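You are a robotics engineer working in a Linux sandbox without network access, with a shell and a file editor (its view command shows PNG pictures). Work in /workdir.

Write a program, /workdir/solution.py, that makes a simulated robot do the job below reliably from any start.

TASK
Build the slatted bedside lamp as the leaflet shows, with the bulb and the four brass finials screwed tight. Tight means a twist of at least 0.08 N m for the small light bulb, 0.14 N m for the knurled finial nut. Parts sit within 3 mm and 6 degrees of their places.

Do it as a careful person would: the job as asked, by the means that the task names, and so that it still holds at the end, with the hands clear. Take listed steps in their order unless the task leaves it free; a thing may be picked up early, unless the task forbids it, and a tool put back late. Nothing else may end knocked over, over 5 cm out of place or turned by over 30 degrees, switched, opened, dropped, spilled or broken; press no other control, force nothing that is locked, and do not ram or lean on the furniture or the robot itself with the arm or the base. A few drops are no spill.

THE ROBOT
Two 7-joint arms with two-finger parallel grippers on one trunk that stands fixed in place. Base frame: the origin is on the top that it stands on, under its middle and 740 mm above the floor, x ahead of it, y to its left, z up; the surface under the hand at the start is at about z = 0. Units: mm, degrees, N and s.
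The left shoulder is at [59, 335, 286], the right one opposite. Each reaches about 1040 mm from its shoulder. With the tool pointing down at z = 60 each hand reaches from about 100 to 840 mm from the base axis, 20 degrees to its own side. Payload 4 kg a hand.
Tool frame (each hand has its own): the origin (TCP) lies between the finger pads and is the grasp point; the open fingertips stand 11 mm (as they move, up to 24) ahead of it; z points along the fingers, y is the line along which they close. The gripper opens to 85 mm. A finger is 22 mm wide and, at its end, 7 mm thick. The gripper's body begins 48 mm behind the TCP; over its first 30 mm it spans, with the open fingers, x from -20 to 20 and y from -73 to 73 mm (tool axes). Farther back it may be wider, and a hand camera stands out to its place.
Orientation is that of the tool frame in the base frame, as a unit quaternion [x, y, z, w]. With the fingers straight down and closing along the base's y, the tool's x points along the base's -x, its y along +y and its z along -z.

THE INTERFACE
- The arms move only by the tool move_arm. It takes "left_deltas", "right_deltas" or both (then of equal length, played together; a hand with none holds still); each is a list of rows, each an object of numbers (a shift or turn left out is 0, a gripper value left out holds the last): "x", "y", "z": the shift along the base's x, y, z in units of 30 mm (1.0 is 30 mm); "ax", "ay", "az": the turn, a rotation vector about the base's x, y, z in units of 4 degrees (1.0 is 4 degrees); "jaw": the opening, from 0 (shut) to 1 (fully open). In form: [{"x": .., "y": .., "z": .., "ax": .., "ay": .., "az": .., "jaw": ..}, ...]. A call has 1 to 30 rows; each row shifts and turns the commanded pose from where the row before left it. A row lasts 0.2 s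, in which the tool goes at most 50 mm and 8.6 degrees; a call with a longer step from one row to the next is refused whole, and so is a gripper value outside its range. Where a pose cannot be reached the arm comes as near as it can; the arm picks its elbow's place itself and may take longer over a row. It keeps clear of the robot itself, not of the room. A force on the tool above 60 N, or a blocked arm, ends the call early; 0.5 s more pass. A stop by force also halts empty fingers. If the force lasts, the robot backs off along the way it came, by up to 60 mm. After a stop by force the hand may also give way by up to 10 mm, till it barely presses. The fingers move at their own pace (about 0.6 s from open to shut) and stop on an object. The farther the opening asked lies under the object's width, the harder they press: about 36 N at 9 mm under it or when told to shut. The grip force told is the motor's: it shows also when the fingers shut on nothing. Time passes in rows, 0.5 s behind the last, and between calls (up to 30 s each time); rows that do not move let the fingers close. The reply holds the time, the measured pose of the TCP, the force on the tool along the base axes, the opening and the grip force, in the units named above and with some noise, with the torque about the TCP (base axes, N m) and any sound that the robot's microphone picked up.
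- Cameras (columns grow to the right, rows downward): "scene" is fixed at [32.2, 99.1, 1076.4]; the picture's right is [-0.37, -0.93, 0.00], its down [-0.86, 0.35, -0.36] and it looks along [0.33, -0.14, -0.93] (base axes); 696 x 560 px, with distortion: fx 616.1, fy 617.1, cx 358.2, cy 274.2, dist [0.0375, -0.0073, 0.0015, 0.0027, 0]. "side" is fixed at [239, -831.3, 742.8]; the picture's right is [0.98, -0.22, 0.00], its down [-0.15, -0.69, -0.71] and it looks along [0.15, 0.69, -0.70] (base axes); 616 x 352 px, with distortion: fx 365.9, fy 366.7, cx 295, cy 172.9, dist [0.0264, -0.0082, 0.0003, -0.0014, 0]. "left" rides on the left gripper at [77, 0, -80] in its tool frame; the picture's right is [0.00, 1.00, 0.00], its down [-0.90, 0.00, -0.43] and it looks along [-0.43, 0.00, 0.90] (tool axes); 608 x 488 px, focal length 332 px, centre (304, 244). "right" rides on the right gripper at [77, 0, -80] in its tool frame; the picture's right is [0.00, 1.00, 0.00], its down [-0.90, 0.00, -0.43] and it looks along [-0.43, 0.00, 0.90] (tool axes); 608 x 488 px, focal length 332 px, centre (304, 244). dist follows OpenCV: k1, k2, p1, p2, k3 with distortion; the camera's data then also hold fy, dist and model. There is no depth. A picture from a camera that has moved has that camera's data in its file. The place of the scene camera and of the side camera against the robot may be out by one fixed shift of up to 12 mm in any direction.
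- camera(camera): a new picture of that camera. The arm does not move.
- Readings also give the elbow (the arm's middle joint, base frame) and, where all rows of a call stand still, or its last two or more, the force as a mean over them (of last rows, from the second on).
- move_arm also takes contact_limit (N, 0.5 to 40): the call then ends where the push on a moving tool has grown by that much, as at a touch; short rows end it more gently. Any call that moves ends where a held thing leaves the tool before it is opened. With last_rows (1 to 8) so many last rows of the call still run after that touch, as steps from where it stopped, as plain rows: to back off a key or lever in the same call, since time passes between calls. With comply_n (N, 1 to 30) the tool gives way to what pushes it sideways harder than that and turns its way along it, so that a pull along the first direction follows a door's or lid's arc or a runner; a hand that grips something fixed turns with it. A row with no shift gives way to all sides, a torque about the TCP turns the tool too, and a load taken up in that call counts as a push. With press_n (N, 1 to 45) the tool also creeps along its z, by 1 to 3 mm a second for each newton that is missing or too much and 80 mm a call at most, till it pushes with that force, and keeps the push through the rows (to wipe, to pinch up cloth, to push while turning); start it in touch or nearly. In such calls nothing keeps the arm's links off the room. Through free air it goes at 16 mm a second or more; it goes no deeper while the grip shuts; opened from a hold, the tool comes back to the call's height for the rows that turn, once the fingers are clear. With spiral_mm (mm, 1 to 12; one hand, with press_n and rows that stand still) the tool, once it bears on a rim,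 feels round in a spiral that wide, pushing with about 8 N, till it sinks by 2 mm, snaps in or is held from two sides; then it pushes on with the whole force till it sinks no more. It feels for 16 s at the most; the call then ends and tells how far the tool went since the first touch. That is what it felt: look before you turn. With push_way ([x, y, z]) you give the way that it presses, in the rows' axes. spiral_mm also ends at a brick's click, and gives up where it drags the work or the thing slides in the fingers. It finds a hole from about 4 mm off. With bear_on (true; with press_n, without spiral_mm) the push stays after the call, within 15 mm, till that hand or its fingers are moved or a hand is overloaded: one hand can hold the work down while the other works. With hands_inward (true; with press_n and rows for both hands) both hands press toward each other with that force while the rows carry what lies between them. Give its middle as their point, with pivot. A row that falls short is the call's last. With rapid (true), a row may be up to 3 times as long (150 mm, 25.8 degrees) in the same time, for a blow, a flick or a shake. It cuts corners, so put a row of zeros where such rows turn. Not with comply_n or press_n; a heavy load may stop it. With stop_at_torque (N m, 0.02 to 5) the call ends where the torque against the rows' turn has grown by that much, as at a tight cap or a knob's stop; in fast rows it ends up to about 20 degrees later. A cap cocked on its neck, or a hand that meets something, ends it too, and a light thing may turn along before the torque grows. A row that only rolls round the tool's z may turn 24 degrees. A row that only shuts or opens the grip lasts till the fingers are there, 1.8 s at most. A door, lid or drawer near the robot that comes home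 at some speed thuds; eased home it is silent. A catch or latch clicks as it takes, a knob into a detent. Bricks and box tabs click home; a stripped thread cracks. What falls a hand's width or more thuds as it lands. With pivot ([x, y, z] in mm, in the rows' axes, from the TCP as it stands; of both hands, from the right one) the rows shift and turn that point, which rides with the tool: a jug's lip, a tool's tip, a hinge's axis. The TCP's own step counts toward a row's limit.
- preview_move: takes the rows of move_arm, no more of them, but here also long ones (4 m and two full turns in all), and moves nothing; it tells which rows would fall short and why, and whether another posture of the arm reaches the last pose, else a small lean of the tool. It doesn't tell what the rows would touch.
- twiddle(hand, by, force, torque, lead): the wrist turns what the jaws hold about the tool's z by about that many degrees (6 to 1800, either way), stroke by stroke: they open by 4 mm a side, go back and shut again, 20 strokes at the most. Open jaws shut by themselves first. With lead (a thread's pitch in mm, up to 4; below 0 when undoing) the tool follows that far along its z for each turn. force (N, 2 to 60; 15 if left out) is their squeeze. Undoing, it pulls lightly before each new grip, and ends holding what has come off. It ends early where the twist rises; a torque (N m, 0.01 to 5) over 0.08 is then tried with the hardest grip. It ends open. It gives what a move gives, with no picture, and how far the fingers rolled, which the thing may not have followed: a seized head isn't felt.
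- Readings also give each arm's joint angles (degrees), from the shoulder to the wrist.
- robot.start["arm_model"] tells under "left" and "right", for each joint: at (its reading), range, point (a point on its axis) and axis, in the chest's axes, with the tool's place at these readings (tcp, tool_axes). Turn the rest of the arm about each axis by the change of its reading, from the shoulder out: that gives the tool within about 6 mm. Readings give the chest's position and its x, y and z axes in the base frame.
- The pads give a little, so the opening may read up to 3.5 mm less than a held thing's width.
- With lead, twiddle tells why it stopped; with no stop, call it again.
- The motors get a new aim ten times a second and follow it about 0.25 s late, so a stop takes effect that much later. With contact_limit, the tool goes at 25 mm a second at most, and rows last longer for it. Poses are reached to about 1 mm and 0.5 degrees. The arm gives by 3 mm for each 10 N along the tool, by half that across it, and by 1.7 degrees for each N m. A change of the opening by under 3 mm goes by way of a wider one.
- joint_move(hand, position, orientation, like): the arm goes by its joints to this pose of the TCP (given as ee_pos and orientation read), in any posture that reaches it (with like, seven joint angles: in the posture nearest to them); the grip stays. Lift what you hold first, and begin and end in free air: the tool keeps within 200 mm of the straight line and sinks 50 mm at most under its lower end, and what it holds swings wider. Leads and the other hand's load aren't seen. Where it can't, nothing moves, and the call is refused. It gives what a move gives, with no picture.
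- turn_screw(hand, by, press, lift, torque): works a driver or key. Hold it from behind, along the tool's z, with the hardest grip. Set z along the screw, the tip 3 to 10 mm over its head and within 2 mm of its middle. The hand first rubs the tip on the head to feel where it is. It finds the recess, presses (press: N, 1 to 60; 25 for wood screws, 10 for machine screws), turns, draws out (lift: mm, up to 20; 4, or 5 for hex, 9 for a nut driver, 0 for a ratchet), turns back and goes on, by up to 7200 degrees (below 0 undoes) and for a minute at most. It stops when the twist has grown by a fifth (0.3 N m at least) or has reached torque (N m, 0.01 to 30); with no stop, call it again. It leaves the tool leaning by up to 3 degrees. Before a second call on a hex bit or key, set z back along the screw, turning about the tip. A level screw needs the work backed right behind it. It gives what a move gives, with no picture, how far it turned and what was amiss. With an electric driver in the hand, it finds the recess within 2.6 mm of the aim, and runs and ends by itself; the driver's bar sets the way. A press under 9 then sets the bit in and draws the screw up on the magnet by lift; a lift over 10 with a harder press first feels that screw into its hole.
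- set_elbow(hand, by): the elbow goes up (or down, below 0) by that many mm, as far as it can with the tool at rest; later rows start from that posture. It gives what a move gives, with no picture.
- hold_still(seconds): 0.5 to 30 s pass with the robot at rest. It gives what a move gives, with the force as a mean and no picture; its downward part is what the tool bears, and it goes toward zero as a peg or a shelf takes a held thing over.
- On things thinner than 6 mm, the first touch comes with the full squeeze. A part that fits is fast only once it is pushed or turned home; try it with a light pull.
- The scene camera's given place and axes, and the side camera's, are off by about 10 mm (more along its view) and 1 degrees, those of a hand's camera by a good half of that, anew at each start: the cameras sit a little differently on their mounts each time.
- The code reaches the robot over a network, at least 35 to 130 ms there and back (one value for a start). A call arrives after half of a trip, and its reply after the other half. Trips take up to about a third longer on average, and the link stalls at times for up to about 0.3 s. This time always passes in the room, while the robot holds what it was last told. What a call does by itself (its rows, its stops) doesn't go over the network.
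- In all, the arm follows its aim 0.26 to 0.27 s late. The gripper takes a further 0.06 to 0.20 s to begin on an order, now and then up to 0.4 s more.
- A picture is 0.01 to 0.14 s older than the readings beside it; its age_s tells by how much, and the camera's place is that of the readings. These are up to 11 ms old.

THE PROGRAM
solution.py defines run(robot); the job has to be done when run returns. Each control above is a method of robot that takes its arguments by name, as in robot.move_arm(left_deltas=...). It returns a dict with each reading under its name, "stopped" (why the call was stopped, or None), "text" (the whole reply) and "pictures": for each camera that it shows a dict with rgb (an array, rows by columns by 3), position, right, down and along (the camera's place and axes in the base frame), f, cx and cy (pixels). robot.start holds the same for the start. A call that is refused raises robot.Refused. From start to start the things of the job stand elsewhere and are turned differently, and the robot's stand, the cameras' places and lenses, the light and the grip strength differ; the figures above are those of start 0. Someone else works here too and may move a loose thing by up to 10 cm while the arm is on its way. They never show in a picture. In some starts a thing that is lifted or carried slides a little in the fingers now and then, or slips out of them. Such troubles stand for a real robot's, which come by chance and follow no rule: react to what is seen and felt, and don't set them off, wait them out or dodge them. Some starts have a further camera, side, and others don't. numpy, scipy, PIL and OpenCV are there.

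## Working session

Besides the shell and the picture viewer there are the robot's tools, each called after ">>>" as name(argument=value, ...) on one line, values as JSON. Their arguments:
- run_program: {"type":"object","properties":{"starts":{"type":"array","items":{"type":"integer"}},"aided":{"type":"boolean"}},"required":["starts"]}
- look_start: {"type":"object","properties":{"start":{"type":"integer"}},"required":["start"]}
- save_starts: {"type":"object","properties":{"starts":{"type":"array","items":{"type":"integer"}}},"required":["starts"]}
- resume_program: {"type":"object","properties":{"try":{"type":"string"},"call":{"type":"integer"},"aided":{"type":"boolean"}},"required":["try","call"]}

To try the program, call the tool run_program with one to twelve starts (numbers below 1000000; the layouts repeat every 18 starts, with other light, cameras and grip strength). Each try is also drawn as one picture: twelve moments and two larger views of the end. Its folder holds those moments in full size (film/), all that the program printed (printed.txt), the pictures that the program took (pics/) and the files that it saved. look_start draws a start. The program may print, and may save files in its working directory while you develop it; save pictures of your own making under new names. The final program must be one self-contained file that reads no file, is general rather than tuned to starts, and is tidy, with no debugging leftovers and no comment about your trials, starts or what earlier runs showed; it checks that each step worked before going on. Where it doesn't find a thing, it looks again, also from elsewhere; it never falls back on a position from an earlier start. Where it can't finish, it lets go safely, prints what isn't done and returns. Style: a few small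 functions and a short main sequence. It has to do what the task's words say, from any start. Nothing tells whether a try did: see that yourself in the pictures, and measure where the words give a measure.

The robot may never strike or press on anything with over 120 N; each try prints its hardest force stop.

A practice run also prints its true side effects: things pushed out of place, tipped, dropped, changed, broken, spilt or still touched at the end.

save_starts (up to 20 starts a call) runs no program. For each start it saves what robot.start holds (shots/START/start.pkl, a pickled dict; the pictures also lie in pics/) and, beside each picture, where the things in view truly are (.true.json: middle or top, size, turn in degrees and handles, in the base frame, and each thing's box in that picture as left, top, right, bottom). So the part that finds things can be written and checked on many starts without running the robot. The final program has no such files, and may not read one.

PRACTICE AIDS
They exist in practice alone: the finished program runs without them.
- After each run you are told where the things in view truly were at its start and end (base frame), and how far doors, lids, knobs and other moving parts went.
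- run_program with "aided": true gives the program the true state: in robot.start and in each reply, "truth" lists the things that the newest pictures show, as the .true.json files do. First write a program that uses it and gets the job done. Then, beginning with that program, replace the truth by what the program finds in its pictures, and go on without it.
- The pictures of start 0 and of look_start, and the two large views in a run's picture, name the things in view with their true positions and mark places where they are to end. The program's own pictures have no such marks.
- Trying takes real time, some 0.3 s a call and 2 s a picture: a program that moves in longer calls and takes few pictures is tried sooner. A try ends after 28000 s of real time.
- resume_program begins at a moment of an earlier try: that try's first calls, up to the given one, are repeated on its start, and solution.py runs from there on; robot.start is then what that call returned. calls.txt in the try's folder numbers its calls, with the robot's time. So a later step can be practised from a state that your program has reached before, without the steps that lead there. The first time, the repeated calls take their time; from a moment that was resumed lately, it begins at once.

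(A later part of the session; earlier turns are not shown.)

View /workdir/v/a.png

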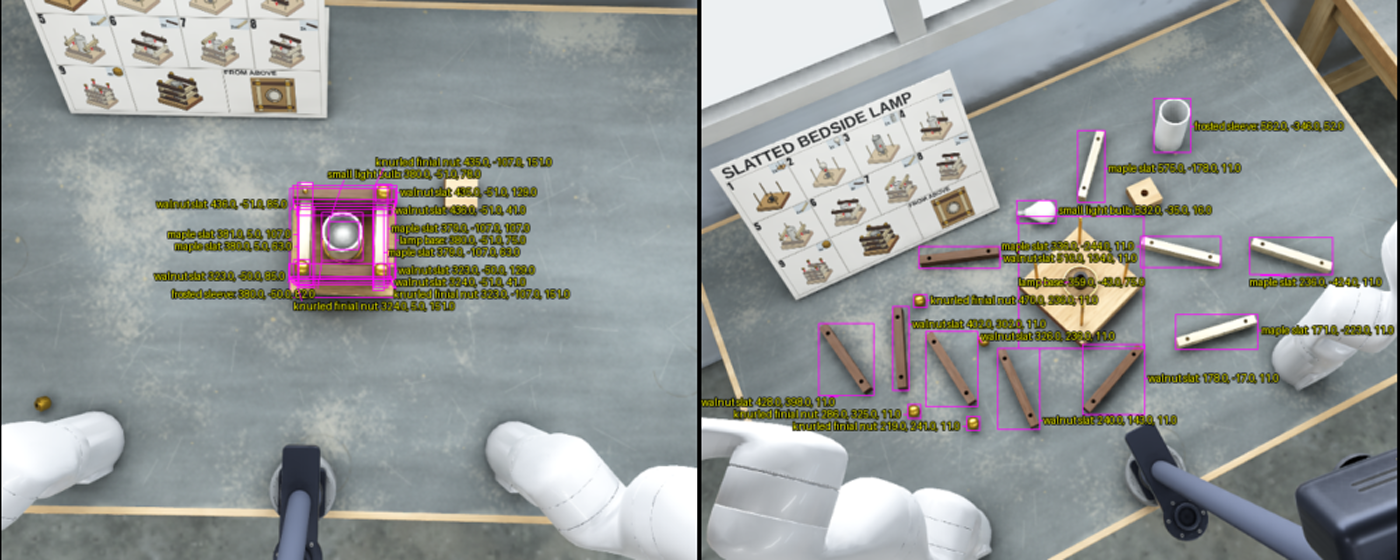

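```bash
cd /workdir && ls && sed -n 1,420p lamp.py
```

```text
__pycache__
arm1.py
cal0.pkl
dev.py
ex.py
exp0.py
fit0.py
lamp.py
lamp_v1.py
lib0.py
lib1.py
mk.py
mont.py
pics
runs
shots
show.sh
solution.py
start0
stats.py
t1.py
t10.py
t2.py
t3.py
t4.py
t5.py
t6.py
t7.py
t8.py
t9.py
truth.py
v
vis.py
"""Builds the slatted bedside lamp.  Units: mm, degrees, N."""
import itertools
from dataclasses import dataclass

import cv2
import numpy as np
from scipy.optimize import least_squares
from scipy.spatial.transform import Rotation as Rot


class Trouble(Exception):
    """A step did not go as it should."""


def log(*a):
    pass

# ---------------------------------------------------------------- geometry

def wrap(angle, period=360):
    return (angle + period / 2) % period - period / 2


def norm(v):
    return np.linalg.norm(v, axis=-1)


def bearing(v):
    return np.degrees(np.arctan2(v[1], v[0]))


def spin(yaw):
    return Rot.from_euler("z", yaw, degrees=True)


def down(yaw, pitch=0):
    """The tool pointing down; a negative pitch raises its camera's side."""
    return spin(yaw) * Rot.from_euler("y", 180 - pitch, degrees=True)


class Pose:
    """A rigid motion: call it on points, chain it with *."""

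    def __init__(self, pos=(0, 0, 0), rot=Rot.identity()):
        self.pos, self.rot = np.array(pos, float), rot

    def __call__(self, points):
        return self.rot.apply(np.array(points, float)) + self.pos

    def __mul__(self, other):
        return Pose(self(other.pos), self.rot * other.rot)

    def inv(self):
        return Pose(-self.rot.inv().apply(self.pos), self.rot.inv())

    def at(self, z):
        return Pose([*self.pos[:2], z], self.rot)

    @property
    def yaw(self):
        return bearing(self.rot.apply([0, 1, 0])) - 90


def twist(v):
    return Pose(v[:3], Rot.from_rotvec(v[3:], degrees=True))


# ---------------------------------------------------------------- the things, as convex solids

def box(x, y, z0, z1):
    return np.array(list(itertools.product((-x, x), (-y, y), (z0, z1))), float)


def turned(*profile):
    """A solid of revolution from (radius, height) pairs."""
    angles = np.linspace(0, 2 * np.pi, 32, endpoint=False)
    return np.array([(r * np.cos(a), r * np.sin(a), z) for r, z in profile for a in angles])


def dome(radius, z, height, start=0):
    return [(radius * np.cos(a), z + height * np.sin(a)) for a in np.radians(np.arange(start, 90, 10))]


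BASE_TOP, SLAT_HEIGHT, ROD_TOP = 30, 22, 150.3
RODS = np.array([[56, 56, 0], [-56, 56, 0], [-56, -56, 0], [56, -56, 0]], float)
SHAPES = {
    "walnut": [box(75, 8, 0, 21.5)],
    "maple": [box(75, 8, 0, 21.5)],
    "nut": [turned((9, 0), (10.8, 2.7), (10.8, 12.5), *dome(10.6, 12, 10))],
    "bulb": [turned(*dome(22.5, 55.5, 22.5, -80)), turned((4, 0), (7, 4), (7, 20))],
    "sleeve": [turned((29, 0), (29, 104))],
    "block": [box(25, 25, 0, 24)],
    "base": [box(82, 82, 28.6, 28.6)] + [turned((3, 30), (3, 149.3), (2.1, ROD_TOP)) + rod for rod in RODS],
    "leaflet": [box(80 - 5 * i, 210, 0, 17.5 * (i + 1)) + [80 + 5 * i, 0, 0] for i in range(15)],
    "robot": [box(60, 50, 0, 900) + [10, 0, 0]] + [turned((50, 0), (50, 900)) + [60, y, 0] for y in (-330, 330)],
}
SLATS = ("walnut", "maple")
HOLES = [turned((3.6, 21.5)) + [x, 0, 0] for x in (-56, 56)]


@dataclass(frozen=True)
class Grip:
    height: float   # of the pads' contact above the part's foot
    ahead: float    # of that contact before the TCP
    width: float
    opening: float
    squeeze: float  # the opening asked for while holding


GRIPS = {
    "walnut": Grip(14, 16, 16, 28, 0),
    "maple": Grip(14, 16, 16, 28, 0),
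    "nut": Grip(10, 17.5, 22, 36, 0),
    "bulb": Grip(55.5, -3, 45, 62, 39),
    "sleeve": Grip(88, 12, 58, 76, 50),
}


@dataclass(eq=False)
class Thing:
    kind: str
    pose: Pose
    quality: float = 0  # of the best sighting


def solids_of(things):
    return [thing.pose(solid) for thing in things for solid in SHAPES[thing.kind]]


def filled(*limits):
    """Points that fill a box, at most 6 mm apart."""
    axes = [np.linspace(low, high, 2 + int((high - low) / 6)) for low, high in np.reshape(limits, (3, 2))]
    return np.stack(np.meshgrid(*axes), -1).reshape(-1, 3)


def hand_points(gap):
    """Points that fill the fingers, the gripper, its camera and the wrist, in the tool's frame."""
    h = gap / 2
    half = np.vstack([filled(-11, 11, h, h + 8, 8, 24), filled(-11, 11, h, h + 14, -13, 8),
                      filled(-14, 14, h, h + 31, -30, -13), filled(-20, 20, h, h + 40, -50, -30),
                      filled(-20, 20, 0, 62 + h / 4, -90, -50), filled(-36, 36, 0, 30, -130, -55),
                      filled(40, 108, 0, 26, -110, -70), filled(-47, 85, 0, 47, -190, -140)])
    return np.vstack([half, half * [1, -1, 1]])


# ---------------------------------------------------------------- seeing

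class View:
    """A hand camera's picture; mount is the error of the camera's given place."""

    def __init__(self, picture, mount):
        axes = np.column_stack([picture[key] for key in ("right", "down", "along")])
        self.given = Pose(picture["position"], Rot.from_matrix(axes))
        self.camera = self.given * twist(mount)
        self.centre, self.f = np.array([picture["cx"], picture["cy"]]), picture["f"]
        self.rgb = cv2.GaussianBlur(picture["rgb"].astype(np.float32), (0, 0), 0.7)

    def project(self, points):
        q = self.camera.inv()(points)
        return q[:, :2] / np.maximum(q[:, 2:], 1) * self.f + self.centre

    def hit(self, pixels, z):
        """Where the rays of some pixels meet the level z."""
        pixels = np.reshape(pixels, (-1, 2))
        rays = self.camera.rot.apply(np.c_[(pixels - self.centre) / self.f, np.ones(len(pixels))])
        return self.camera.pos + rays * (z - self.camera.pos[2]) / np.minimum(rays[:, 2:], -1e-3)

    def shows(self, pixels, last_row=483):
        return ((pixels > 4) & (pixels < [2 * self.centre[0] - 5, last_row])).all(-1)


def sample(image, pixels):
    pixels = pixels.reshape(-1, *pixels.shape[-2:]).astype(np.float32)
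    return cv2.remap(image, pixels, None, cv2.INTER_CUBIC, borderMode=cv2.BORDER_REPLICATE)


def colours(view):
    """Masks of the materials, judged against the grey table."""
    log = np.log(view.rgb + 8)
    image = np.dstack([log[..., 1], log[..., 0] - log[..., 1], log[..., 1] - log[..., 2]])
    pixels = image[:280:3, ::3].reshape(-1, 3)
    grey = pixels[(pixels[:, 0] > 4.3) & (norm(pixels[:, 1:] - [-0.05, 0]) < 0.15)]
    light, red, yellow = np.moveaxis(image - np.median(grey if len(grey) else pixels, 0), 2, 0)
    return {"brass": yellow > 0.5, "white": (light > 0.22) & (yellow < 0.13),
            "oak": (light > 0.1) & (yellow > 0.13) & (red > 0.05),
            "brown": (red > 0.17) & (light < 0.05) & (yellow < 0.45)}


def holes(view):
    """The middles of the dark spots that are about as big as a slat's hole."""
    grey = view.rgb.mean(2)
    size = int(14 * view.f / (view.camera.pos[2] - SLAT_HEIGHT)) | 1
    disc = cv2.getStructuringElement(cv2.MORPH_ELLIPSE, (size, size))
    dark = 1 - grey / (5 + cv2.morphologyEx(grey, cv2.MORPH_CLOSE, disc))
    _, labels, stats, middles = cv2.connectedComponentsWithStats((dark > 0.3).astype(np.uint8))
    found = []
    for i, (x, y, w, h, area) in enumerate(stats):
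        if area > max(5, 0.55 * w * h) and max(w, h) < min(size, 2.5 * min(w, h)) and min(x, y) > 1 and view.shows(middles[i]):
            window = np.s_[y - 1:y + h + 1, x - 1:x + w + 1]
            m = cv2.moments(np.clip(dark[window] - 0.15, 0, 0.4) * cv2.dilate(np.uint8(labels[window] == i), None))
            found.append((x - 1 + m["m10"] / m["m00"], y - 1 + m["m01"] / m["m00"]))
    return np.reshape(found, (-1, 2))


def hole_pairs(view, slack):
    """Pairs of holes, 112 mm apart, with a plain narrow strip between them."""
    pixels = holes(view)
    points = view.hit(pixels, 21.5)
    for i, j in itertools.combinations(range(len(points)), 2):
        if abs(norm(points[i] - points[j]) - 112) < slack:
            line = np.linspace(points[i], points[j], 24)[3:-3]
            aside = np.cross(points[i] - points[j], [0, 0, 0.2])
            top, *sides = (np.log(sample(view.rgb, view.project(line + k * aside))[0].clip(0) + 10) for k in (0, 1, -1))
            if np.percentile(norm(top - np.median(top, 0)), 80) < 0.2 < min(np.median(norm(top - s)) for s in sides):
                yield pixels[[i, j]]


def calibrate(views):
    """The mount error with which the views of one camera agree on the slats' holes."""
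    seen = [(view, pair) for view in views for pair in hole_pairs(view, 8)]

    def places(mount):
        for view in views:
            view.camera = view.given * twist(mount)
        return np.reshape([view.hit(pair, 21.5)[:, :2] for view, pair in seen], (-1, 2))

    def errors(mount, i, j):
        p = places(mount)
        return np.r_[(p[i] - p[j]).ravel(), norm(p[::2] - p[1::2]) - 112, mount / [50, 50, 50, 5, 5, 5]]

    mount = np.zeros(6)
    for gate in (30, 12, 3):
        ends = places(mount)
        middles = np.repeat(ends[::2] + ends[1::2], 2, axis=0) / 2
        same = np.triu(np.maximum(norm(ends[:, None] - ends), norm(middles[:, None] - middles)) < gate, 1)
        mount = least_squares(errors, mount, loss="cauchy", f_scale=gate / 6, args=np.nonzero(same)).x
    log("mount", mount, same.sum(), np.median(np.abs(errors(mount, *np.nonzero(same)))))
    places(mount)
    return mount


def outline(view, solids, hiding=()):
    """Points along the visible silhouettes of some solids, with their normals in the picture."""
    everything = [*solids, *hiding]
    hulls = [solid[cv2.convexHull(np.float32(view.project(solid)), returnPoints=False).ravel()] for solid in everything]
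    polygons = [np.float32(view.project(hull)) for hull in hulls]
    points, normals = [], []
    for hull, polygon in zip(hulls[:len(solids)], polygons):
        sides = np.roll(polygon, -1, 0) - polygon
        ends = np.r_[0, np.cumsum(norm(sides))]
        at = np.linspace(0, ends[-1], int(np.clip(ends[-1] / 4, 60, 400)), endpoint=False)
        side = sides[np.searchsorted(ends[:-1], at, "right") - 1]
        line = np.column_stack([np.interp(at, ends, np.r_[c, c[0]]) for c in hull.T])
        pixels = view.project(line)
        keep = view.shows(pixels)
        for solid, other in zip(everything, polygons):
            if other is not polygon:
                for i in np.nonzero(keep & (line[:, 2] < solid[:, 2].max() - 1))[0]:
                    keep[i] = cv2.pointPolygonTest(other, tuple(pixels[i]), True) < -2
        points.append(line[keep])
        normals.append(side[keep, ::-1] * [1, -1] / norm(side[keep])[:, None])
    return np.vstack(points), np.vstack(normals)


def fit(view, solids, pose, reaches=(6, 3, 2), free=(0, 1, 5), hiding=()):
    """Moves solids along their free axes (x, y, z, then turns) onto the picture's edges.

    Gives the new pose and the share of the outline that lies on an edge."""
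    for reach in reaches:
        points, normals = outline(view, [pose(s) for s in solids], [pose(s) for s in hiding])
        if len(points) < 20:
            return pose, 0
        pixels, offsets = view.project(points), np.arange(-reach - 1, reach + 1.1, 0.25)
        profile = sample(view.rgb, pixels[:, None] + offsets[:, None] * normals[:, None])
        contrast = norm(profile[:, 8:] - profile[:, :-8])
        best = contrast.argmax(1)
        edge = (contrast.max(1) > 15) & (best > 0) & (best < contrast.shape[1] - 1)
        local, normals, axes = pose.inv()(points[edge]), normals[edge], np.eye(6)[list(free)]
        found = pixels[edge] + offsets[best[edge] + 4, None] * normals

        def misses(v):
            return ((view.project((pose * twist(v @ axes))(local)) - found) * normals).sum(1)

        change = least_squares(lambda v: np.r_[misses(v), v / 10], np.zeros(len(free)),
                               loss="cauchy", f_scale=reach / 4, ftol=1e-3).x
        score = (np.abs(misses(change)) < 1).sum() / len(points)
        pose = pose * twist(change @ axes)
    return pose, score


def patches(view, mask, z, least, most):
    """Poses of the mask's patches whose area on the level z is in a range."""
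    mask = cv2.morphologyEx(np.uint8(mask), cv2.MORPH_OPEN, np.ones((3, 3)))
    for contour in cv2.findContours(mask, cv2.RETR_EXTERNAL, cv2.CHAIN_APPROX_SIMPLE)[0]:
        shape = np.float32(view.hit(contour, z)[:, :2])
        if least < cv2.contourArea(cv2.convexHull(shape)) < most:
            middle, _, yaw = cv2.minAreaRect(shape)
            yield Pose([*middle, 0], spin(yaw))


def share(view, mask, solid):
    """How much of a solid's silhouette the mask fills."""
    inside = cv2.fillConvexPoly(np.zeros(mask.shape, np.uint8), cv2.convexHull(np.int32(view.project(solid))), 1)
    return mask[inside > 0].sum() / max(1, inside.sum())


def detect(view):
    """The things on the table in a view: kind, pose and how well the model fits."""
    masks = colours(view)
    for pair in hole_pairs(view, 2):
        a, b = view.hit(pair, 21.5)
        pose = Pose((a + b) / 2, spin(bearing(b - a))).at(0)
        for kind, colour in (("walnut", "brown"), ("maple", "white")):
            if share(view, masks[colour], pose(box(50, 6, 21.5, 21.5))) > 0.6:
                yield kind, pose, fit(view, SHAPES[kind], pose, (2,))[1]
    for kind, colour, *size in (("nut", "brass", 11, 200, 900), ("bulb", "white", 52, 700, 3000),
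                                ("sleeve", "white", 60, 1200, 14000), ("block", "oak", 24, 1200, 4500),
                                ("base", "oak", 30, 12000, 45000)):
        for guess in patches(view, masks[colour], *size):
            pose, score = fit(view, SHAPES[kind], guess, (3, 2) if kind == "nut" else (14, 8, 4, 2))
            if share(view, masks[colour], pose(SHAPES[kind][0])) > 0.25:
                yield kind, pose, score


CELL = 3
GRID = np.stack(np.meshgrid(np.arange(-150, 850, CELL), np.arange(-900, 750, CELL), [0], indexing="ij"), -1)[:, :, 0]


def find_leaflet(views):
    """The leaflet is the wide white area behind a straight foot."""
    white, seen = np.zeros((2, *GRID.shape[:2]), np.float32)
    for view in views:
        pixels = view.project(GRID.reshape(-1, 3)).reshape(*white.shape, 2)
        white += view.shows(pixels, 280) * sample(np.float32(colours(view)["white"]), pixels)
        seen += view.shows(pixels, 280)
    window, best = np.mgrid[-40:41, -80:81, :1].reshape(3, -1).T * CELL, (0, Pose([800, 0, 0]))
    for yaw in np.arange(-20, 21, 2):
        x, y, _ = spin(-yaw).apply(window).T
        kernel = np.where((x > 0) & (abs(y) < 205), 1.0, -1.0) * (x > -20) * (x < 50) * (abs(y) < 225)
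        score = cv2.filter2D(white / (seen + 0.1), -1, kernel.reshape(81, 161))
        if score.max() > best[0]:
            best = score.max(), Pose(GRID.reshape(-1, 3)[score.argmax()], spin(yaw))
    return Thing("leaflet", best[1])


def find_base(views):
    """The base's pose in the view that shows it best, with its x axis along the grain of the wood."""
    found = [(score * view.shows(view.project(pose(SHAPES["base"][0])), 300).mean() - view.camera.pos[2] / 2000, view, pose)
             for view in views for kind, pose, score in detect(view) if kind == "base" and score > 0.6]
    if not found:
        raise Trouble("the lamp's base is not in sight")
    _, view, pose = max(found, key=lambda sighting: sighting[0])
    top = np.mgrid[-70:70:1.0, -70:70:1.0, 30:31].reshape(3, -1).T
    wood = sample(view.rgb[..., 2].copy(), view.project(pose(top)).reshape(140, 140, 2))
    along, across = (np.abs(np.diff(wood, axis=axis)).clip(0, 6).mean() for axis in (0, 1))
    log("grain", along, across)
    return pose if along < across else pose * Pose(rot=spin(90))


class Clearance:
    """Tells how far points are, sideways, from whatever stands as high as they are."""

    def __init__(self, solids):
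        height = np.zeros(GRID.shape[:2], np.float32)
        for solid in sorted(solids, key=lambda s: s[:, 2].max()):
            cells = np.int32(np.round((solid - GRID[0, 0])[:, 1::-1] / CELL))
            cv2.fillConvexPoly(height, cv2.convexHull(cells), solid[:, 2].max())
        self.layers = np.array([cv2.distanceTransform(np.uint8(height <= z), cv2.DIST_L2, 3) for z in range(0, 280, 6)])

    def __call__(self, points):
        cells = np.c_[(points[:, 2] - 3) // 6, np.round((points - GRID[0, 0])[:, :2] / CELL)]
        cells = np.clip(cells, 0, np.array(self.layers.shape) - 1).astype(int)
        return CELL * self.layers[tuple(cells.T)].min()


# ---------------------------------------------------------------- moving

CRUISE = 280  # the height at which the hands pass over everything
UPPER_ARM, FOREARM, HAND = 420.8, 314.4, 309.5


def corner(a, b, opposite):
    """The angle between the sides a and b of a triangle."""
    return np.degrees(np.arccos(np.clip((a * a + b * b - opposite * opposite) / (2 * a * b), -1, 1)))


class Arm:
    def __init__(self, robot, side):
        self.robot, self.side, self.mount = robot, side, np.zeros(6)
        self.sign = 1 if side == "left" else -1
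        self.shoulder = np.add(robot.start["chest position"], [59, 335 * self.sign, 0])
        self.part = self.held = None  # the thing in the hand and its pose in the tool's frame
        self.read(robot.start)

    def read(self, reply):
        self.tool = Pose(reply[f"{self.side}_ee_pos"], Rot.from_quat(reply[f"{self.side}_orientation"]))
        self.gap, self.roll = reply[f"{self.side}_grip_width"], reply[f"{self.side}_joint angles"][6]
        if reply["stopped"] or reply.get("sound"): log("    >", reply.get("time"), reply["stopped"], reply.get("sound"), self.tool.pos, self.gap)
        return reply["stopped"]

    def look(self):
        return View(self.robot.camera(camera=self.side)["pictures"][self.side], self.mount)

    def joints(self, tool):
        """The joint angles for a pose with the elbow up; the forearm's own roll is left out."""
        wrist, (_, y, z) = tool([0, 0, -HAND]) - self.shoulder, tool.rot.as_matrix().T
        lean = np.degrees(np.arccos(wrist[2] / norm(wrist))) - corner(UPPER_ARM, norm(wrist), FOREARM)
        elbow = 180 - corner(UPPER_ARM, FOREARM, norm(wrist))
        forearm = Rot.from_euler("yz", [lean + elbow, bearing(wrist)], degrees=True).apply([0, 0, 1])
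        hinge = np.cross(forearm, z)
        roll = wrap(180 + self.sign * bearing([hinge @ y, np.cross(hinge, y) @ z]))
        return np.array([-self.sign * bearing(wrist), lean, 0, elbow, 0, np.degrees(np.arccos(forearm @ z)), roll])

    def reaches(self, tool):
        """Whether the tool can get to a pose from the cruising height above it."""
        postures = (self.joints(tool.at(z)) for z in (tool.pos[2], tool.pos[2] + 60, CRUISE))
        return all(19 < q[3] < 142 and q[5] < 112 and abs(q[6]) < 160 for q in postures)

    def check(self, stop, expected=False):
        """Raises Trouble if the held part is gone or a move was stopped unexpectedly."""
```

```bash
cd /workdir && sed -n 420,840p lamp.py
```

```text
        """Raises Trouble if the held part is gone or a move was stopped unexpectedly."""
        if self.part and (self.gap < GRIPS[self.part.kind].width - 4.5 or "left the tool" in (stop or "")):
            self.part = self.held = None
            raise Trouble("a part slipped out of the fingers")
        if stop and not expected:
            raise Trouble(stop)
        return stop

    def play(self, steps, gap=None, **options):
        """Runs steps of (mm, degrees); gives the reason if a touch that was looked for stopped them."""
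        rows = [dict(zip(("x", "y", "z", "ax", "ay", "az"), np.divide(step, [30, 30, 30, 4, 4, 4]).tolist())) for step in steps]
        if gap is not None:
            rows[0]["jaw"] = gap / 85
        return self.check(self.read(self.robot.move_arm(**{f"{self.side}_deltas": rows}, **options)), bool(options))

    def move(self, goal, step=45, gap=None, **options):
        """Goes straight to a pose."""
        change = np.r_[goal.pos - self.tool.pos, (goal.rot * self.tool.rot.inv()).as_rotvec(degrees=True)]
        count = min(30, int(max(norm(change[:3]) / step, norm(change[3:]) / 8)) + 1)
        return self.play([change / count] * count, gap, **options)

    def grip(self, gap):
        self.play([np.zeros(6)], gap)

    def release(self, gap):
        self.part = self.held = None
        self.grip(gap)

    def travel(self, goal):
        """Goes to a pose over everything, by the joints."""
        if self.tool.pos[2] < CRUISE - 10:
            self.move(self.tool.at(CRUISE))
        above = goal.at(max(goal.pos[2], CRUISE))
        try:
            self.check(self.read(self.robot.joint_move(hand=self.side, position=above.pos.tolist(),
                                                       orientation=above.rot.as_quat().tolist(), like=self.joints(above).tolist())))
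        except self.robot.Refused as refusal:
            raise Trouble(refusal)
        if goal.pos[2] < CRUISE:
            self.move(goal)
        if norm(self.tool.pos - goal.pos) > 12:
            raise Trouble("the arm fell short")

    def park(self):
        home = Pose([300, 620 * self.sign, 330], down(180 * self.sign))
        if norm(self.tool.pos - home.pos) > 30:
            self.travel(home)

    def foot(self):
        """The height of the held part's foot."""
        return (self.tool * self.held).pos[2]

    def lower(self, z, step=2, force=3):
        """Lowers the held part's foot to a height, or till it touches; gives the height reached."""
        self.move(self.tool.at(self.tool.pos[2] + z - self.foot()), step, contact_limit=force)
        log("  lower", round(z, 1), round(self.foot(), 1))
        return self.foot()

    def measure(self, view, pose, reaches, free):
        """Fits the part between the fingers to a picture."""
        if self.part.kind in SLATS:
            return fit(view, HOLES, pose, reaches, free)
        fingers = [self.tool(box(12, 15, -50, 24) + [0, side * (self.gap / 2 + 14), 0]) for side in (-1, 1)]
        return fit(view, SHAPES[self.part.kind], pose, reaches, free, [pose.inv()(finger) for finger in fingers])


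# ---------------------------------------------------------------- the table

SURVEY = [(400, 90, 310, 40, -5), (350, 280, 300, 80, 0), (270, 110, 330, 130, -15), (460, 200, 380, 170, -20),
          (320, 300, 290, 190, -5), (370, 250, 300, 280, -10), (330, 450, 360, 210, -15)]


class Table:
    """What is known of the loose things and of the lamp."""

    def __init__(self, robot):
        self.arms = [Arm(robot, side) for side in ("left", "right")]
        self.things, self.fixed, self.failed_grasps = [], [], []
        self.lamp, self.built = None, []

    def use(self, arm):
        """Gets the other arm out of the way."""
        self.arms[arm is self.arms[0]].park()

    def survey(self):
        """Looks the whole table over with both hands' cameras."""
        views = []
        for arm in self.arms:
            self.use(arm)
            arm.grip(85)
            for x, y, z, yaw, pitch in SURVEY:
                arm.travel(Pose([x, y * arm.sign, z], down(yaw * arm.sign, pitch)))
                views.append(arm.look())
            if not arm.mount.any():
                arm.mount = calibrate(views[-len(SURVEY):])
        self.things, self.fixed = [], [find_leaflet(views), Thing("robot", Pose())]
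        self.lamp = self.lamp or find_base(views)
        for view in views:
            self.note(view)
        log("survey", self.lamp.pos, self.lamp.yaw, self.fixed[0].pose.pos, self.fixed[0].pose.yaw, len(self.things), " ".join(f"{t.kind[:2]}{t.pose.pos[:2].round()}" for t in self.things))

    def note(self, view):
        """Takes in what a view shows; gives the things seen in it."""
        seen = []
        for kind, pose, score in detect(view):
            x, y, _ = self.fixed[0].pose.inv()(pose.pos)
            elsewhere = pose.pos[0] > 720 or (x > 0 and abs(y) < 210) or abs(self.lamp.inv()(pose.pos)).max() < 85
            if score > (0.5 if kind == "nut" else 0.7) and kind != "base" and not elsewhere:
                thing = next((t for t in self.things if t.kind == kind and norm(t.pose.pos - pose.pos) < 15), None)
                if thing is None:
                    self.things.append(thing := Thing(kind, pose))
                    if self.built: log("  new", kind, pose.pos, score)
                quality = score / norm(view.camera.pos - pose.pos)
                if quality > min(thing.quality, 1 / 300):
                    thing.pose, thing.quality = pose, quality
                seen.append(thing)
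        return seen

    def clearance(self, things, built):
        return Clearance(solids_of(things + self.fixed) + [self.lamp(solid) for solid in SHAPES["base"] + solids_of(built)])

    def lamp_view(self, yaw):
        return Pose(self.lamp.pos + spin(yaw).apply([25, 0, CRUISE]), down(yaw))

    def measure_lamp(self, view):
        """Finds the lamp anew, searching around if it has been moved; tells whether it had stayed put."""
        solids, before = solids_of(self.built), self.lamp
        pose, score = fit(view, SHAPES["base"] + solids, before, (8, 4, 2))
        log("  lamp", pose.pos[:2], round(pose.yaw, 2), round(score, 2))
        if score < 0.55:
            guesses = (before * Pose([x, y, 0]) for x, y in itertools.product(range(-100, 101, 25), repeat=2))
            pose, score = max((fit(view, SHAPES["base"], guess, (20, 12, 6, 2), hiding=solids) for guess in guesses), key=lambda found: found[1])
            log("  searched", pose.pos[:2], round(pose.yaw, 2), round(score, 2))
        if score < 0.45:
            raise Trouble("the lamp is not where it was")
        self.lamp = fit(view, SHAPES["base"], pose, (2, 2), hiding=solids)[0]
        return norm(self.lamp.pos - before.pos) < 10


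# ---------------------------------------------------------------- picking up and putting down

def turns(kind):
    """The turns that leave a part as it is."""
    return [Pose(rot=spin(yaw)) for yaw in range(0, 360, 180 if kind in SLATS else 15)]


def grasp(kind, offset=0, pitch=0):
    """The tool's pose in a part's frame."""
    grip = GRIPS[kind]
    return Pose([offset, 0, grip.height + 9 * abs(np.sin(np.radians(pitch)))], down(0, pitch)) * Pose([0, 0, -grip.ahead])


def hover(tool):
    """The pose from which a grasp is approached."""
    return Pose(tool([0, 0, -50]) + [0, 0, 50], tool.rot)


def margin(room, kind, tool):
    """The room that the hand has on its way to a grasp."""
    points = hand_points(GRIPS[kind].opening)
    swept = np.vstack([tool(points), hover(tool)(points)])
    return room(swept) if swept[:, 2].min() > 2 else 0


def grasps(table, thing, room, placers=()):
    """The ways to take up a part as (cost, arm, tool, direct); direct ones can go straight to the lamp."""
    offsets = (0, -10, 10, -30, 30, -50, 50) if thing.kind in SLATS else (0,)
    for turn, offset, pitch in itertools.product(turns(thing.kind), offsets, (0, -15, 15, -30, 30, -40, -50)):
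        tool = thing.pose * turn * grasp(thing.kind, offset, pitch)
        arms = [arm for arm in table.arms if arm.reaches(tool) and arm.reaches(hover(tool))]
        free = margin(room, thing.kind, tool) if arms else 0
        for arm in arms * int(free >= 3):
            direct = pitch == 0 and abs(offset) <= 10 and arm in placers
            failures = sum(a is arm and norm(t([50, 0, -200]) - tool([50, 0, -200])) < 30 for a, t in table.failed_grasps)
            yield (60 * (not direct) + 40 * failures + abs(pitch) + abs(offset) / 3 + 2000 / min(free, 25) ** 2
                   + abs(arm.joints(tool)[6]) / 50 + norm(tool.pos - arm.shoulder) / 100), arm, tool, direct


def best_grasp(table, things, placers=()):
    """The first of some things that can be taken up, and the safest way to do so."""
    for thing in things:
        room = table.clearance([other for other in table.things if other is not thing], table.built)
        options = list(grasps(table, thing, room, placers))
        if options:
            cost, arm, tool, direct = min(options, key=lambda option: option[0])
            log("plan", thing.kind, arm.side, thing.pose.pos[:2].round(), round(tool.yaw), direct, round(cost), (thing.pose.inv() * tool).pos.round(), margin(room, thing.kind, tool))
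            return thing, arm, tool, direct
    raise Trouble("no suitable part is in sight and in reach")


def approach(table, arm, thing, tool):
    """Takes a close look at a part; gives the corrected grasp, or None if things have been moved."""
    planned = thing.pose
    table.use(arm)
    arm.grip(GRIPS[thing.kind].opening)
    arm.travel(hover(tool))
    if thing not in table.note(arm.look()):
        log("  not seen")
        table.things.remove(thing)
        arm.move(arm.tool.at(CRUISE))
        table.note(arm.look())
        return None
    turn = wrap(thing.pose.yaw - planned.yaw, 180) if thing.kind in SLATS else 0
    log("  seen", thing.pose.pos - planned.pos, round(turn, 2))
    tool = Pose(thing.pose.pos, spin(turn)) * Pose(-planned.pos) * tool
    room = table.clearance([other for other in table.things if other is not thing], table.built)
    unmoved = norm(thing.pose.pos - planned.pos) < 5 and abs(turn) < 4
    return tool if unmoved and margin(room, thing.kind, tool) >= 2 else None


def pick(table, arm, thing, tool):
    """Takes up a part and measures how it sits in the fingers; gives False if things have been moved."""
    table.failed_grasps.append((arm, tool))
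    tool, grip = approach(table, arm, thing, tool), GRIPS[thing.kind]
    if tool is None:
        return False
    for height in (45, 30):
        arm.move(tool * Pose([0, 0, -height]))
    if arm.move(tool, 5, contact_limit=8) or norm(arm.tool.pos - tool.pos) > 4:
        raise Trouble(f"the fingers did not get round the {thing.kind}")
    arm.grip(grip.squeeze)
    if abs(arm.gap - grip.width + 1) > 3.5:
        raise Trouble(f"the fingers missed the {thing.kind}")
    arm.part = thing
    centred = Pose(arm.tool(arm.tool.inv()(thing.pose.pos) * [1, 0, 1]), spin(arm.tool.yaw)).at(0)
    view = arm.look()
    pose, score = arm.measure(view, centred, (6, 3, 2), (0, 1, 2, 5) if thing.kind in SLATS else (0, 1))
    log("  held", arm.gap, (centred.inv() * pose).pos, round(wrap(pose.yaw - centred.yaw), 2), round(score, 2))
    p, s = arm.measure(view, pose.at(0), (6, 3, 2), (0, 2)); log("  ref", (pose.at(0).inv() * p).pos, s)
    if score < 0.3:
        arm.release(grip.opening)
        raise Trouble(f"the {thing.kind} is not where it should be in the fingers")
    arm.held = arm.tool.inv() * pose.at(0)
    table.things.remove(thing)
    table.failed_grasps.pop()
    arm.move(hover(arm.tool), 20)
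    return True


def set_aside(table, arm, takers):
    """Puts the held part on a free spot that one of the takers can pick it from."""
    kind, room, hand = arm.part.kind, table.clearance(table.things, table.built), arm.held.inv()
    size = np.ptp(SHAPES[kind][0], axis=0) / 2
    points = np.vstack([hand(hand_points(GRIPS[kind].opening))[::7], filled(-size[0], size[0], -size[1], size[1], 0, 0)])
    spots = [Pose([x, y, 0], spin(yaw)) for x in range(150, 560, 30) for y in range(-450, 331, 30)
             if room(np.array([[x, y, 0]])) > 35 and norm([x, y, 0] - table.lamp.pos) > 170 for yaw in range(0, 360, 45)]
    spots.sort(key=lambda spot: norm(spot.pos - arm.tool.pos) / 20 - 2 * min(room(spot(points)), 35))
    spot = next((spot for spot in spots if arm.reaches(spot * hand)
                 and any(t.reaches(spot * grasp(kind)) and norm(spot.pos - t.shoulder) > 410 for t in takers)), None)
    if spot is None:
        raise Trouble("there is no free spot on the table")
    log("  aside", spot.pos, spot.yaw, room(spot(points)))
    arm.travel(spot.at(30) * hand)
    arm.lower(-3)
    table.things.append(Thing(kind, (arm.tool * arm.held).at(0)))
    arm.release(GRIPS[kind].opening)
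    arm.move(hover(arm.tool), 20)


def make_room(table):
    """Moves away the parts that the growing lamp would put out of the hand's reach."""
    room = table.clearance([], PARTS)
    for thing in [t for t in table.things if t.kind in GRIPS and norm(t.pose.pos - table.lamp.pos) < 200]:
        if not any(grasps(table, thing, room)):
            log("make room")
            _, arm, tool, _ = best_grasp(table, [thing])
            if pick(table, arm, thing, tool):
                set_aside(table, arm, table.arms)


def ways_to_place(table, arm, part):
    """The poses of a part's seat, in the lamp's frame, at which an arm can work; the easiest first."""
    def tool(way):
        pose = table.lamp * way * grasp(part.kind)
        return pose.at(max(LOWEST, pose.pos[2]))
    ways = [part.pose * turn for turn in turns(part.kind)]
    ways = [way for way in ways if arm.reaches(tool(way)) and arm.reaches(table.lamp_view(tool(way).yaw))]
    return sorted(ways, key=lambda way: abs(arm.joints(tool(way))[6]))


def fetch(table, part):
    """Gives an arm that holds a loose part so that it can bring it to its seat."""
    placers = [arm for arm in table.arms if ways_to_place(table, arm, part)]
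    for _ in range(6):
        things = sorted((t for t in table.things if t.kind == part.kind), key=lambda t: (t.quality > 0, norm(t.pose.pos - table.lamp.pos)))
        thing, arm, tool, direct = best_grasp(table, things, placers)
        if pick(table, arm, thing, tool):
            if direct:
                return arm
            set_aside(table, arm, placers)
    raise Trouble(f"could not take up a {part.kind}")


# ---------------------------------------------------------------- assembling

LOWEST = 123     # with the TCP any lower over a slat's seat, the hand would meet the sleeve
SHOULDER = 136   # below their threads the rods are thicker
PARTS = [Thing("bulb", Pose([0, 0, 39])), Thing("sleeve", Pose([0, 0, BASE_TOP])),
         *(Thing(SLATS[layer % 2], Pose(rot=spin(90 * layer)) * Pose([0, side, BASE_TOP + layer * SLAT_HEIGHT]))
           for layer in range(5) for side in (-56, 56)),
         *(Thing("nut", Pose(rod).at(BASE_TOP + 5 * SLAT_HEIGHT)) for rod in RODS)]  # in the leaflet's order


def line_up(table, arm, part, entry):
    """Looks at the lamp and the held part, then brings the part just above its way in."""
    for _ in range(3):
        ways = ways_to_place(table, arm, part)
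        if not ways:
            raise Trouble("the lamp is out of this arm's reach")
        arm.travel(table.lamp_view((table.lamp * ways[0]).yaw))
        view = arm.look()
        if table.measure_lamp(view):
            break
    pose = arm.tool * arm.held
    p, s = arm.measure(view, pose, (6, 3, 2), (0, 2)); log("  carried", arm.gap, (pose.inv() * p).pos, s, arm.measure(view, pose, (2,), (0, 1))[1])
    goal = table.lamp * ways[0]
    arm.move(goal.at(max(arm.foot() - 50, 175)) * arm.held.inv())
    for height in (20, 11, 6, 3):
        if arm.move(goal.at(entry + height) * arm.held.inv(), 5, contact_limit=4):
            break
    e = goal.inv() * arm.tool * arm.held
    log("  lined", e.pos[:2], e.rot.as_rotvec(degrees=True), arm.foot())
    return goal


def wiggle(arm, attempt):
    """Sweeps the held slat to and fro under a light push, so that the rods find its holes."""
    t = np.linspace(0, 2 * np.pi, 11)[:, None]
    sweep, rock = np.r_[spin(70 * attempt).apply([3.5, 0, 0]), 0, 0, 0], np.r_[np.zeros(5), 1.2 * (-1) ** attempt]
    arm.play(np.diff(np.sin(t) * sweep + np.sin(2 * t) * rock, axis=0), press_n=3)


def thread_slat(table, arm, part):
    """Threads a slat onto two rods; the upper layers press the lower ones home."""
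    goal, seat = line_up(table, arm, part, ROD_TOP), part.pose.pos[2]
    floor = max(seat, LOWEST - arm.tool.pos[2] + arm.foot())
    for attempt in range(12):
        threaded = arm.foot() < SHOULDER - 4 or arm.lower(SHOULDER - 6) < SHOULDER - 4
        if threaded and arm.lower(floor - (4 if floor == seat else 0), 4, 8 + attempt) < floor + 1.5:
            return arm.release(24)
        if arm.foot() > ROD_TOP - 2:
            arm.move(goal.at(arm.foot()) * arm.held.inv())
        wiggle(arm, attempt)
    raise Trouble("the slat does not go down the rods")


def insert(table, arm, part, entry, depth):
    """Brings a round part down to where it rests in or on its counterpart."""
    line_up(table, arm, part, entry)
    if arm.lower(depth - 4) > depth + 2:
        arm.play([np.zeros(6)] * 3, press_n=5, spiral_mm=3)
        log("  spiral", arm.foot())
    if abs(arm.foot() - depth) > 3:
        raise Trouble(f"the {part.kind} does not go in")


def screw(arm, lead, torque):
    arm.play([np.zeros(6)] * 3, press_n=5)
    log("  pressed", arm.foot())
    for _ in range(3):
        reply = arm.robot.twiddle(hand=arm.side, by=1800, force=15, lead=lead, torque=torque)
        stop = arm.read(reply)
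        log("  twiddle", reply.get("time"), reply.get("fingers rolled"), reply.get("strokes"), round(arm.foot(), 1), arm.gap)
        if stop:
            return
    arm.part = None
    raise Trouble("the thread does not get tight")


def mount(table, part):
    arm = fetch(table, part)
    if part.kind in SLATS:
        thread_slat(table, arm, part)
    elif part.kind == "sleeve":
        insert(table, arm, part, 36, 30)
        arm.release(68)
    else:
        insert(table, arm, part, *{"bulb": (56, 47), "nut": (ROD_TOP, 146)}[part.kind])
        screw(arm, *{"bulb": (2.8, 0.12), "nut": (1, 0.19)}[part.kind])
        arm.release(GRIPS[part.kind].opening)
    others = solids_of(table.built)
    table.built.append(part)
    arm.move(arm.tool.at(CRUISE))
    arm.move(table.lamp_view(arm.tool.yaw))
    view = arm.look()
    table.measure_lamp(view)
    pose = table.lamp * part.pose
    p, s = fit(view, SHAPES[part.kind], pose, (3, 2), hiding=[part.pose.inv()(o) for o in others])
    log("  check", (pose.inv() * p).pos, round(s, 2))


def free_hands(table):
    """Sets down whatever a hand still holds, opens the fingers and lifts them clear."""
    for arm in table.arms:
        if arm.part:
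            arm.move(arm.tool.at(arm.tool.pos[2] + max(0, 165 - arm.foot())), 5, contact_limit=8)
            set_aside(table, arm, table.arms)
        elif arm.tool.pos[2] < CRUISE - 10:
            arm.grip(arm.gap + 8 if arm.gap < 77 else 85)
            arm.move(arm.tool.at(CRUISE))


def run(robot):
    table, troubles, stale = Table(robot), 0, True
    while len(table.built) < len(PARTS) and troubles < 5:
        try:
            if stale:
                free_hands(table)
                table.survey()
                stale = False
            make_room(table)
            mount(table, PARTS[len(table.built)])
        except Trouble as trouble:
            log("TROUBLE", trouble)
            troubles, stale = troubles + 1, True
    free_hands(table)
    for arm in table.arms:
        arm.park()
    for part in PARTS[len(table.built):]:
        print("Not mounted:", part.kind)
```

```bash
cd /workdir && cat mk.py stats.py show.sh ex.py t9.py t1.py truth.py; nproc; ls runs | tail -30
```

```text
# builds solution.py from lamp.py; with "dev", log() writes to log.txt
import sys,re
s=open('/workdir/lamp.py').read()
if 'dev' in sys.argv:
    s=s.replace('''def log(*a):
    pass
''','''np.set_printoptions(precision=2, suppress=True, linewidth=200)
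def log(*a):
    with open("log.txt", "a") as f:
        print(*[round(float(x), 2) if isinstance(x, (float, np.floating)) else x for x in a], file=f)
''')
open('/workdir/solution.py','w').write(s)
import sys,re,glob,numpy as np
N=lambda s:[float(x) for x in re.findall(r'-?\d+\.?\d*(?:e-?\d+)?',s)]
for d in sorted(glob.glob(f'runs/{sys.argv[1]}_*'),key=lambda d:int(d.split('start')[1])):
    out=[];tw=[];low=[];ev=[];n=0;lam=[];wig=[];cur=0
    for l in open(d+'/log.txt'):
        w=l.split()
        if w[0]=='plan': kind=w[1]
        if w[0]=='ref': ref=N(l)
        if w[0]=='carried':
            c=N(l); dd=np.subtract(c[1:4],ref[:3]); cur=0
            if np.abs(dd).max()>0.7 or c[4]<ref[3]-0.25: out.append(f'{n}{kind[0]}({dd[0]:.1f},{dd[2]:.1f}|{ref[3]:.1f}>{c[4]:.1f} g{c[0]})')
        if w[0]=='twiddle': tw.append(int(N(l)[1]))
        if w[0]=='lamp': lam.append(N(l)[-1])
        if w[0]=='lower' and N(l)[0]==130: cur+=1
        if w[0]=='check':
            c=N(l)
            if c[-1]<0.7: low.append(f'{n}{kind[0]}{c[-1]}')
            if kind in('walnut','maple'): wig.append(cur)
            n+=1
        if w[0]=='TROUBLE': ev.append(f'{n}:'+' '.join(w[1:6]))
        if l.strip()=='not seen': ev.append(f'{n}:unseen {kind}')
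    print(d[9:],'n',n,'lampmin',min(lam),'tries',''.join(map(str,wig)),'tw',tw,'\n   slid',*out,'\n   low',*low,'\n   ev',ev if len(ev)<7 else ev[:7])
#!/bin/bash
# show.sh run_dir [before] : compact log around troubles
grep -vE "^  new|force on the tool changed|^mount|^grain" $1/log.txt | sed -E 's/; the commanded pose.*(one|got)//; s/^survey.*\] (-?[0-9.]+) ([0-9]+) .*/survey \2/; s/ +/ /g' | cut -c1-150
import sys; sys.path.insert(0,'/workdir')
import lamp
from lamp import *
np.set_printoptions(precision=2,suppress=True,linewidth=200)
def still(a,n=3):
    r=a.robot.move_arm(**{a.side+'_deltas':[{}]*n}); a.read(r); return np.array(r[a.side+'_ft_force']),np.array(r[a.side+'_wrist_torque']),r
# planning test on all 18 layouts from the truth
import lamp, pickle, time, sys
from lamp import *
from truth import truth
np.set_printoptions(precision=1,suppress=True,linewidth=200)
K={'walnut slat':'walnut','maple slat':'maple','small light bulb':'bulb','frosted sleeve':'sleeve','knurled finial nut':'nut'}
class Fake:
    start=pickle.load(open('shots/0/start.pkl','rb'))
for s in range(18):
    T=Table(Fake); T.fixed=[Thing('leaflet',Pose([800,0,0])),Thing('robot',Pose())]
    for t in truth(s):
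        p=Pose([*t['centre'][:2],0],spin(t['yaw']))
        if t['name']=='lamp base': T.lamp=p
        elif t['name'] in K: T.things.append(Thing(K[t['name']],p,1))
        elif 'block' in t['name'] or 'stand' in t['name']: T.things.append(Thing('block',p,1))
    t0=time.time(); room=T.clearance([],PARTS); out=[]
    for th in T.things:
        if th.kind in GRIPS and norm(th.pose.pos-T.lamp.pos)<200 and not any(grasps(T,th,room)): out.append(f'HEM {th.kind}{th.pose.pos[:2]}')
    last=[]
    lamp.log=lambda *a:last.append(a)
    for part in PARTS:
        pl=[a for a in T.arms if ways_to_place(T,a,part)]
        things=sorted((t for t in T.things if t.kind==part.kind),key=lambda t:norm(t.pose.pos-T.lamp.pos))
        if things:
            try:
                th,arm,tool,direct=best_grasp(T,things,pl); T.things.remove(th); a=last[-1]
                if not direct or a[-1]<9 or th is not things[0]: out.append(f"{len(T.built)}:{th.kind[0]}{a[2][0]}{a[3]}{'D' if direct else ''}{'' if th is things[0] else '*'} c{a[6]} m{a[-1]:.0f}")
            except Trouble: out.append(f'!! {part.kind} {[t.pose.pos[:2] for t in things]}')
        T.built.append(part)
    print(s,round(time.time()-t0),' | '.join(out),flush=True)
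from vis import *
import glob,json,sys,time
np.set_printoptions(precision=2,suppress=True,linewidth=170)
def loadpic(f):
    p=json.load(open(f[:-4]+'.json')); p={k:np.array(v) if isinstance(v,list) else v for k,v in p.items()}; p['rgb']=cv2.imread(f)[:,:,::-1].copy(); return p
if __name__=='__main__':
  for d in sorted(glob.glob('runs/01[01]_*')):
    for side in('left','right'):
        V=[View(loadpic(f)) for f in sorted(glob.glob(f'{d}/pics/*{side}.png'))]
        t=time.time(); print(d[5:],side[0],*calibrate(V),round(time.time()-t,1))
import json,glob,numpy as np
def truth(s):
    out=[]
    for f in glob.glob(f'shots/{s%18}/pics/*.true.json'):
        for t in json.load(open(f))['things']:
            if not any(t['name']==o['name'] and np.allclose(t['centre'],o['centre'],atol=2) for o in out): out.append(t)
    return out
if __name__=='__main__':
    S=np.array([[59,335],[59,-335]])
    for s in range(18):
        T=truth(s); b=[t for t in T if t['name']=='lamp base'][0]; c=np.array(b['centre'][:2]); a=np.radians(b['yaw']+45+90*np.arange(4))
        rods=c+79.2*np.c_[np.cos(a),np.sin(a)]
        D=np.linalg.norm(rods[:,None]-S,axis=2)
        bad=[]
        for t in T:
            d=np.linalg.norm(np.array(t['centre'][:2])-S,axis=1)
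            if not ((d>250)&(d<715)).any(): bad.append((t['name'][:6],t['centre'][:2],d.round().tolist()))
        print(s,c,len(T),'L',D[:,0].min().round(),D[:,0].max().round(),'R',D[:,1].min().round(),D[:,1].max().round(),bad)
2
011_start10
011_start12
011_start14
011_start17
011_start21
011_start27
011_start6
011_start7
012_start0
012_start1
012_start2
012_start5
013_start0
014_start0
015_start1
016_start1
017_start1
018_start1
019_start11
019_start12
019_start13
019_start15
019_start16
019_start17
019_start3
019_start4
019_start6
019_start7
019_start8
019_start9
```

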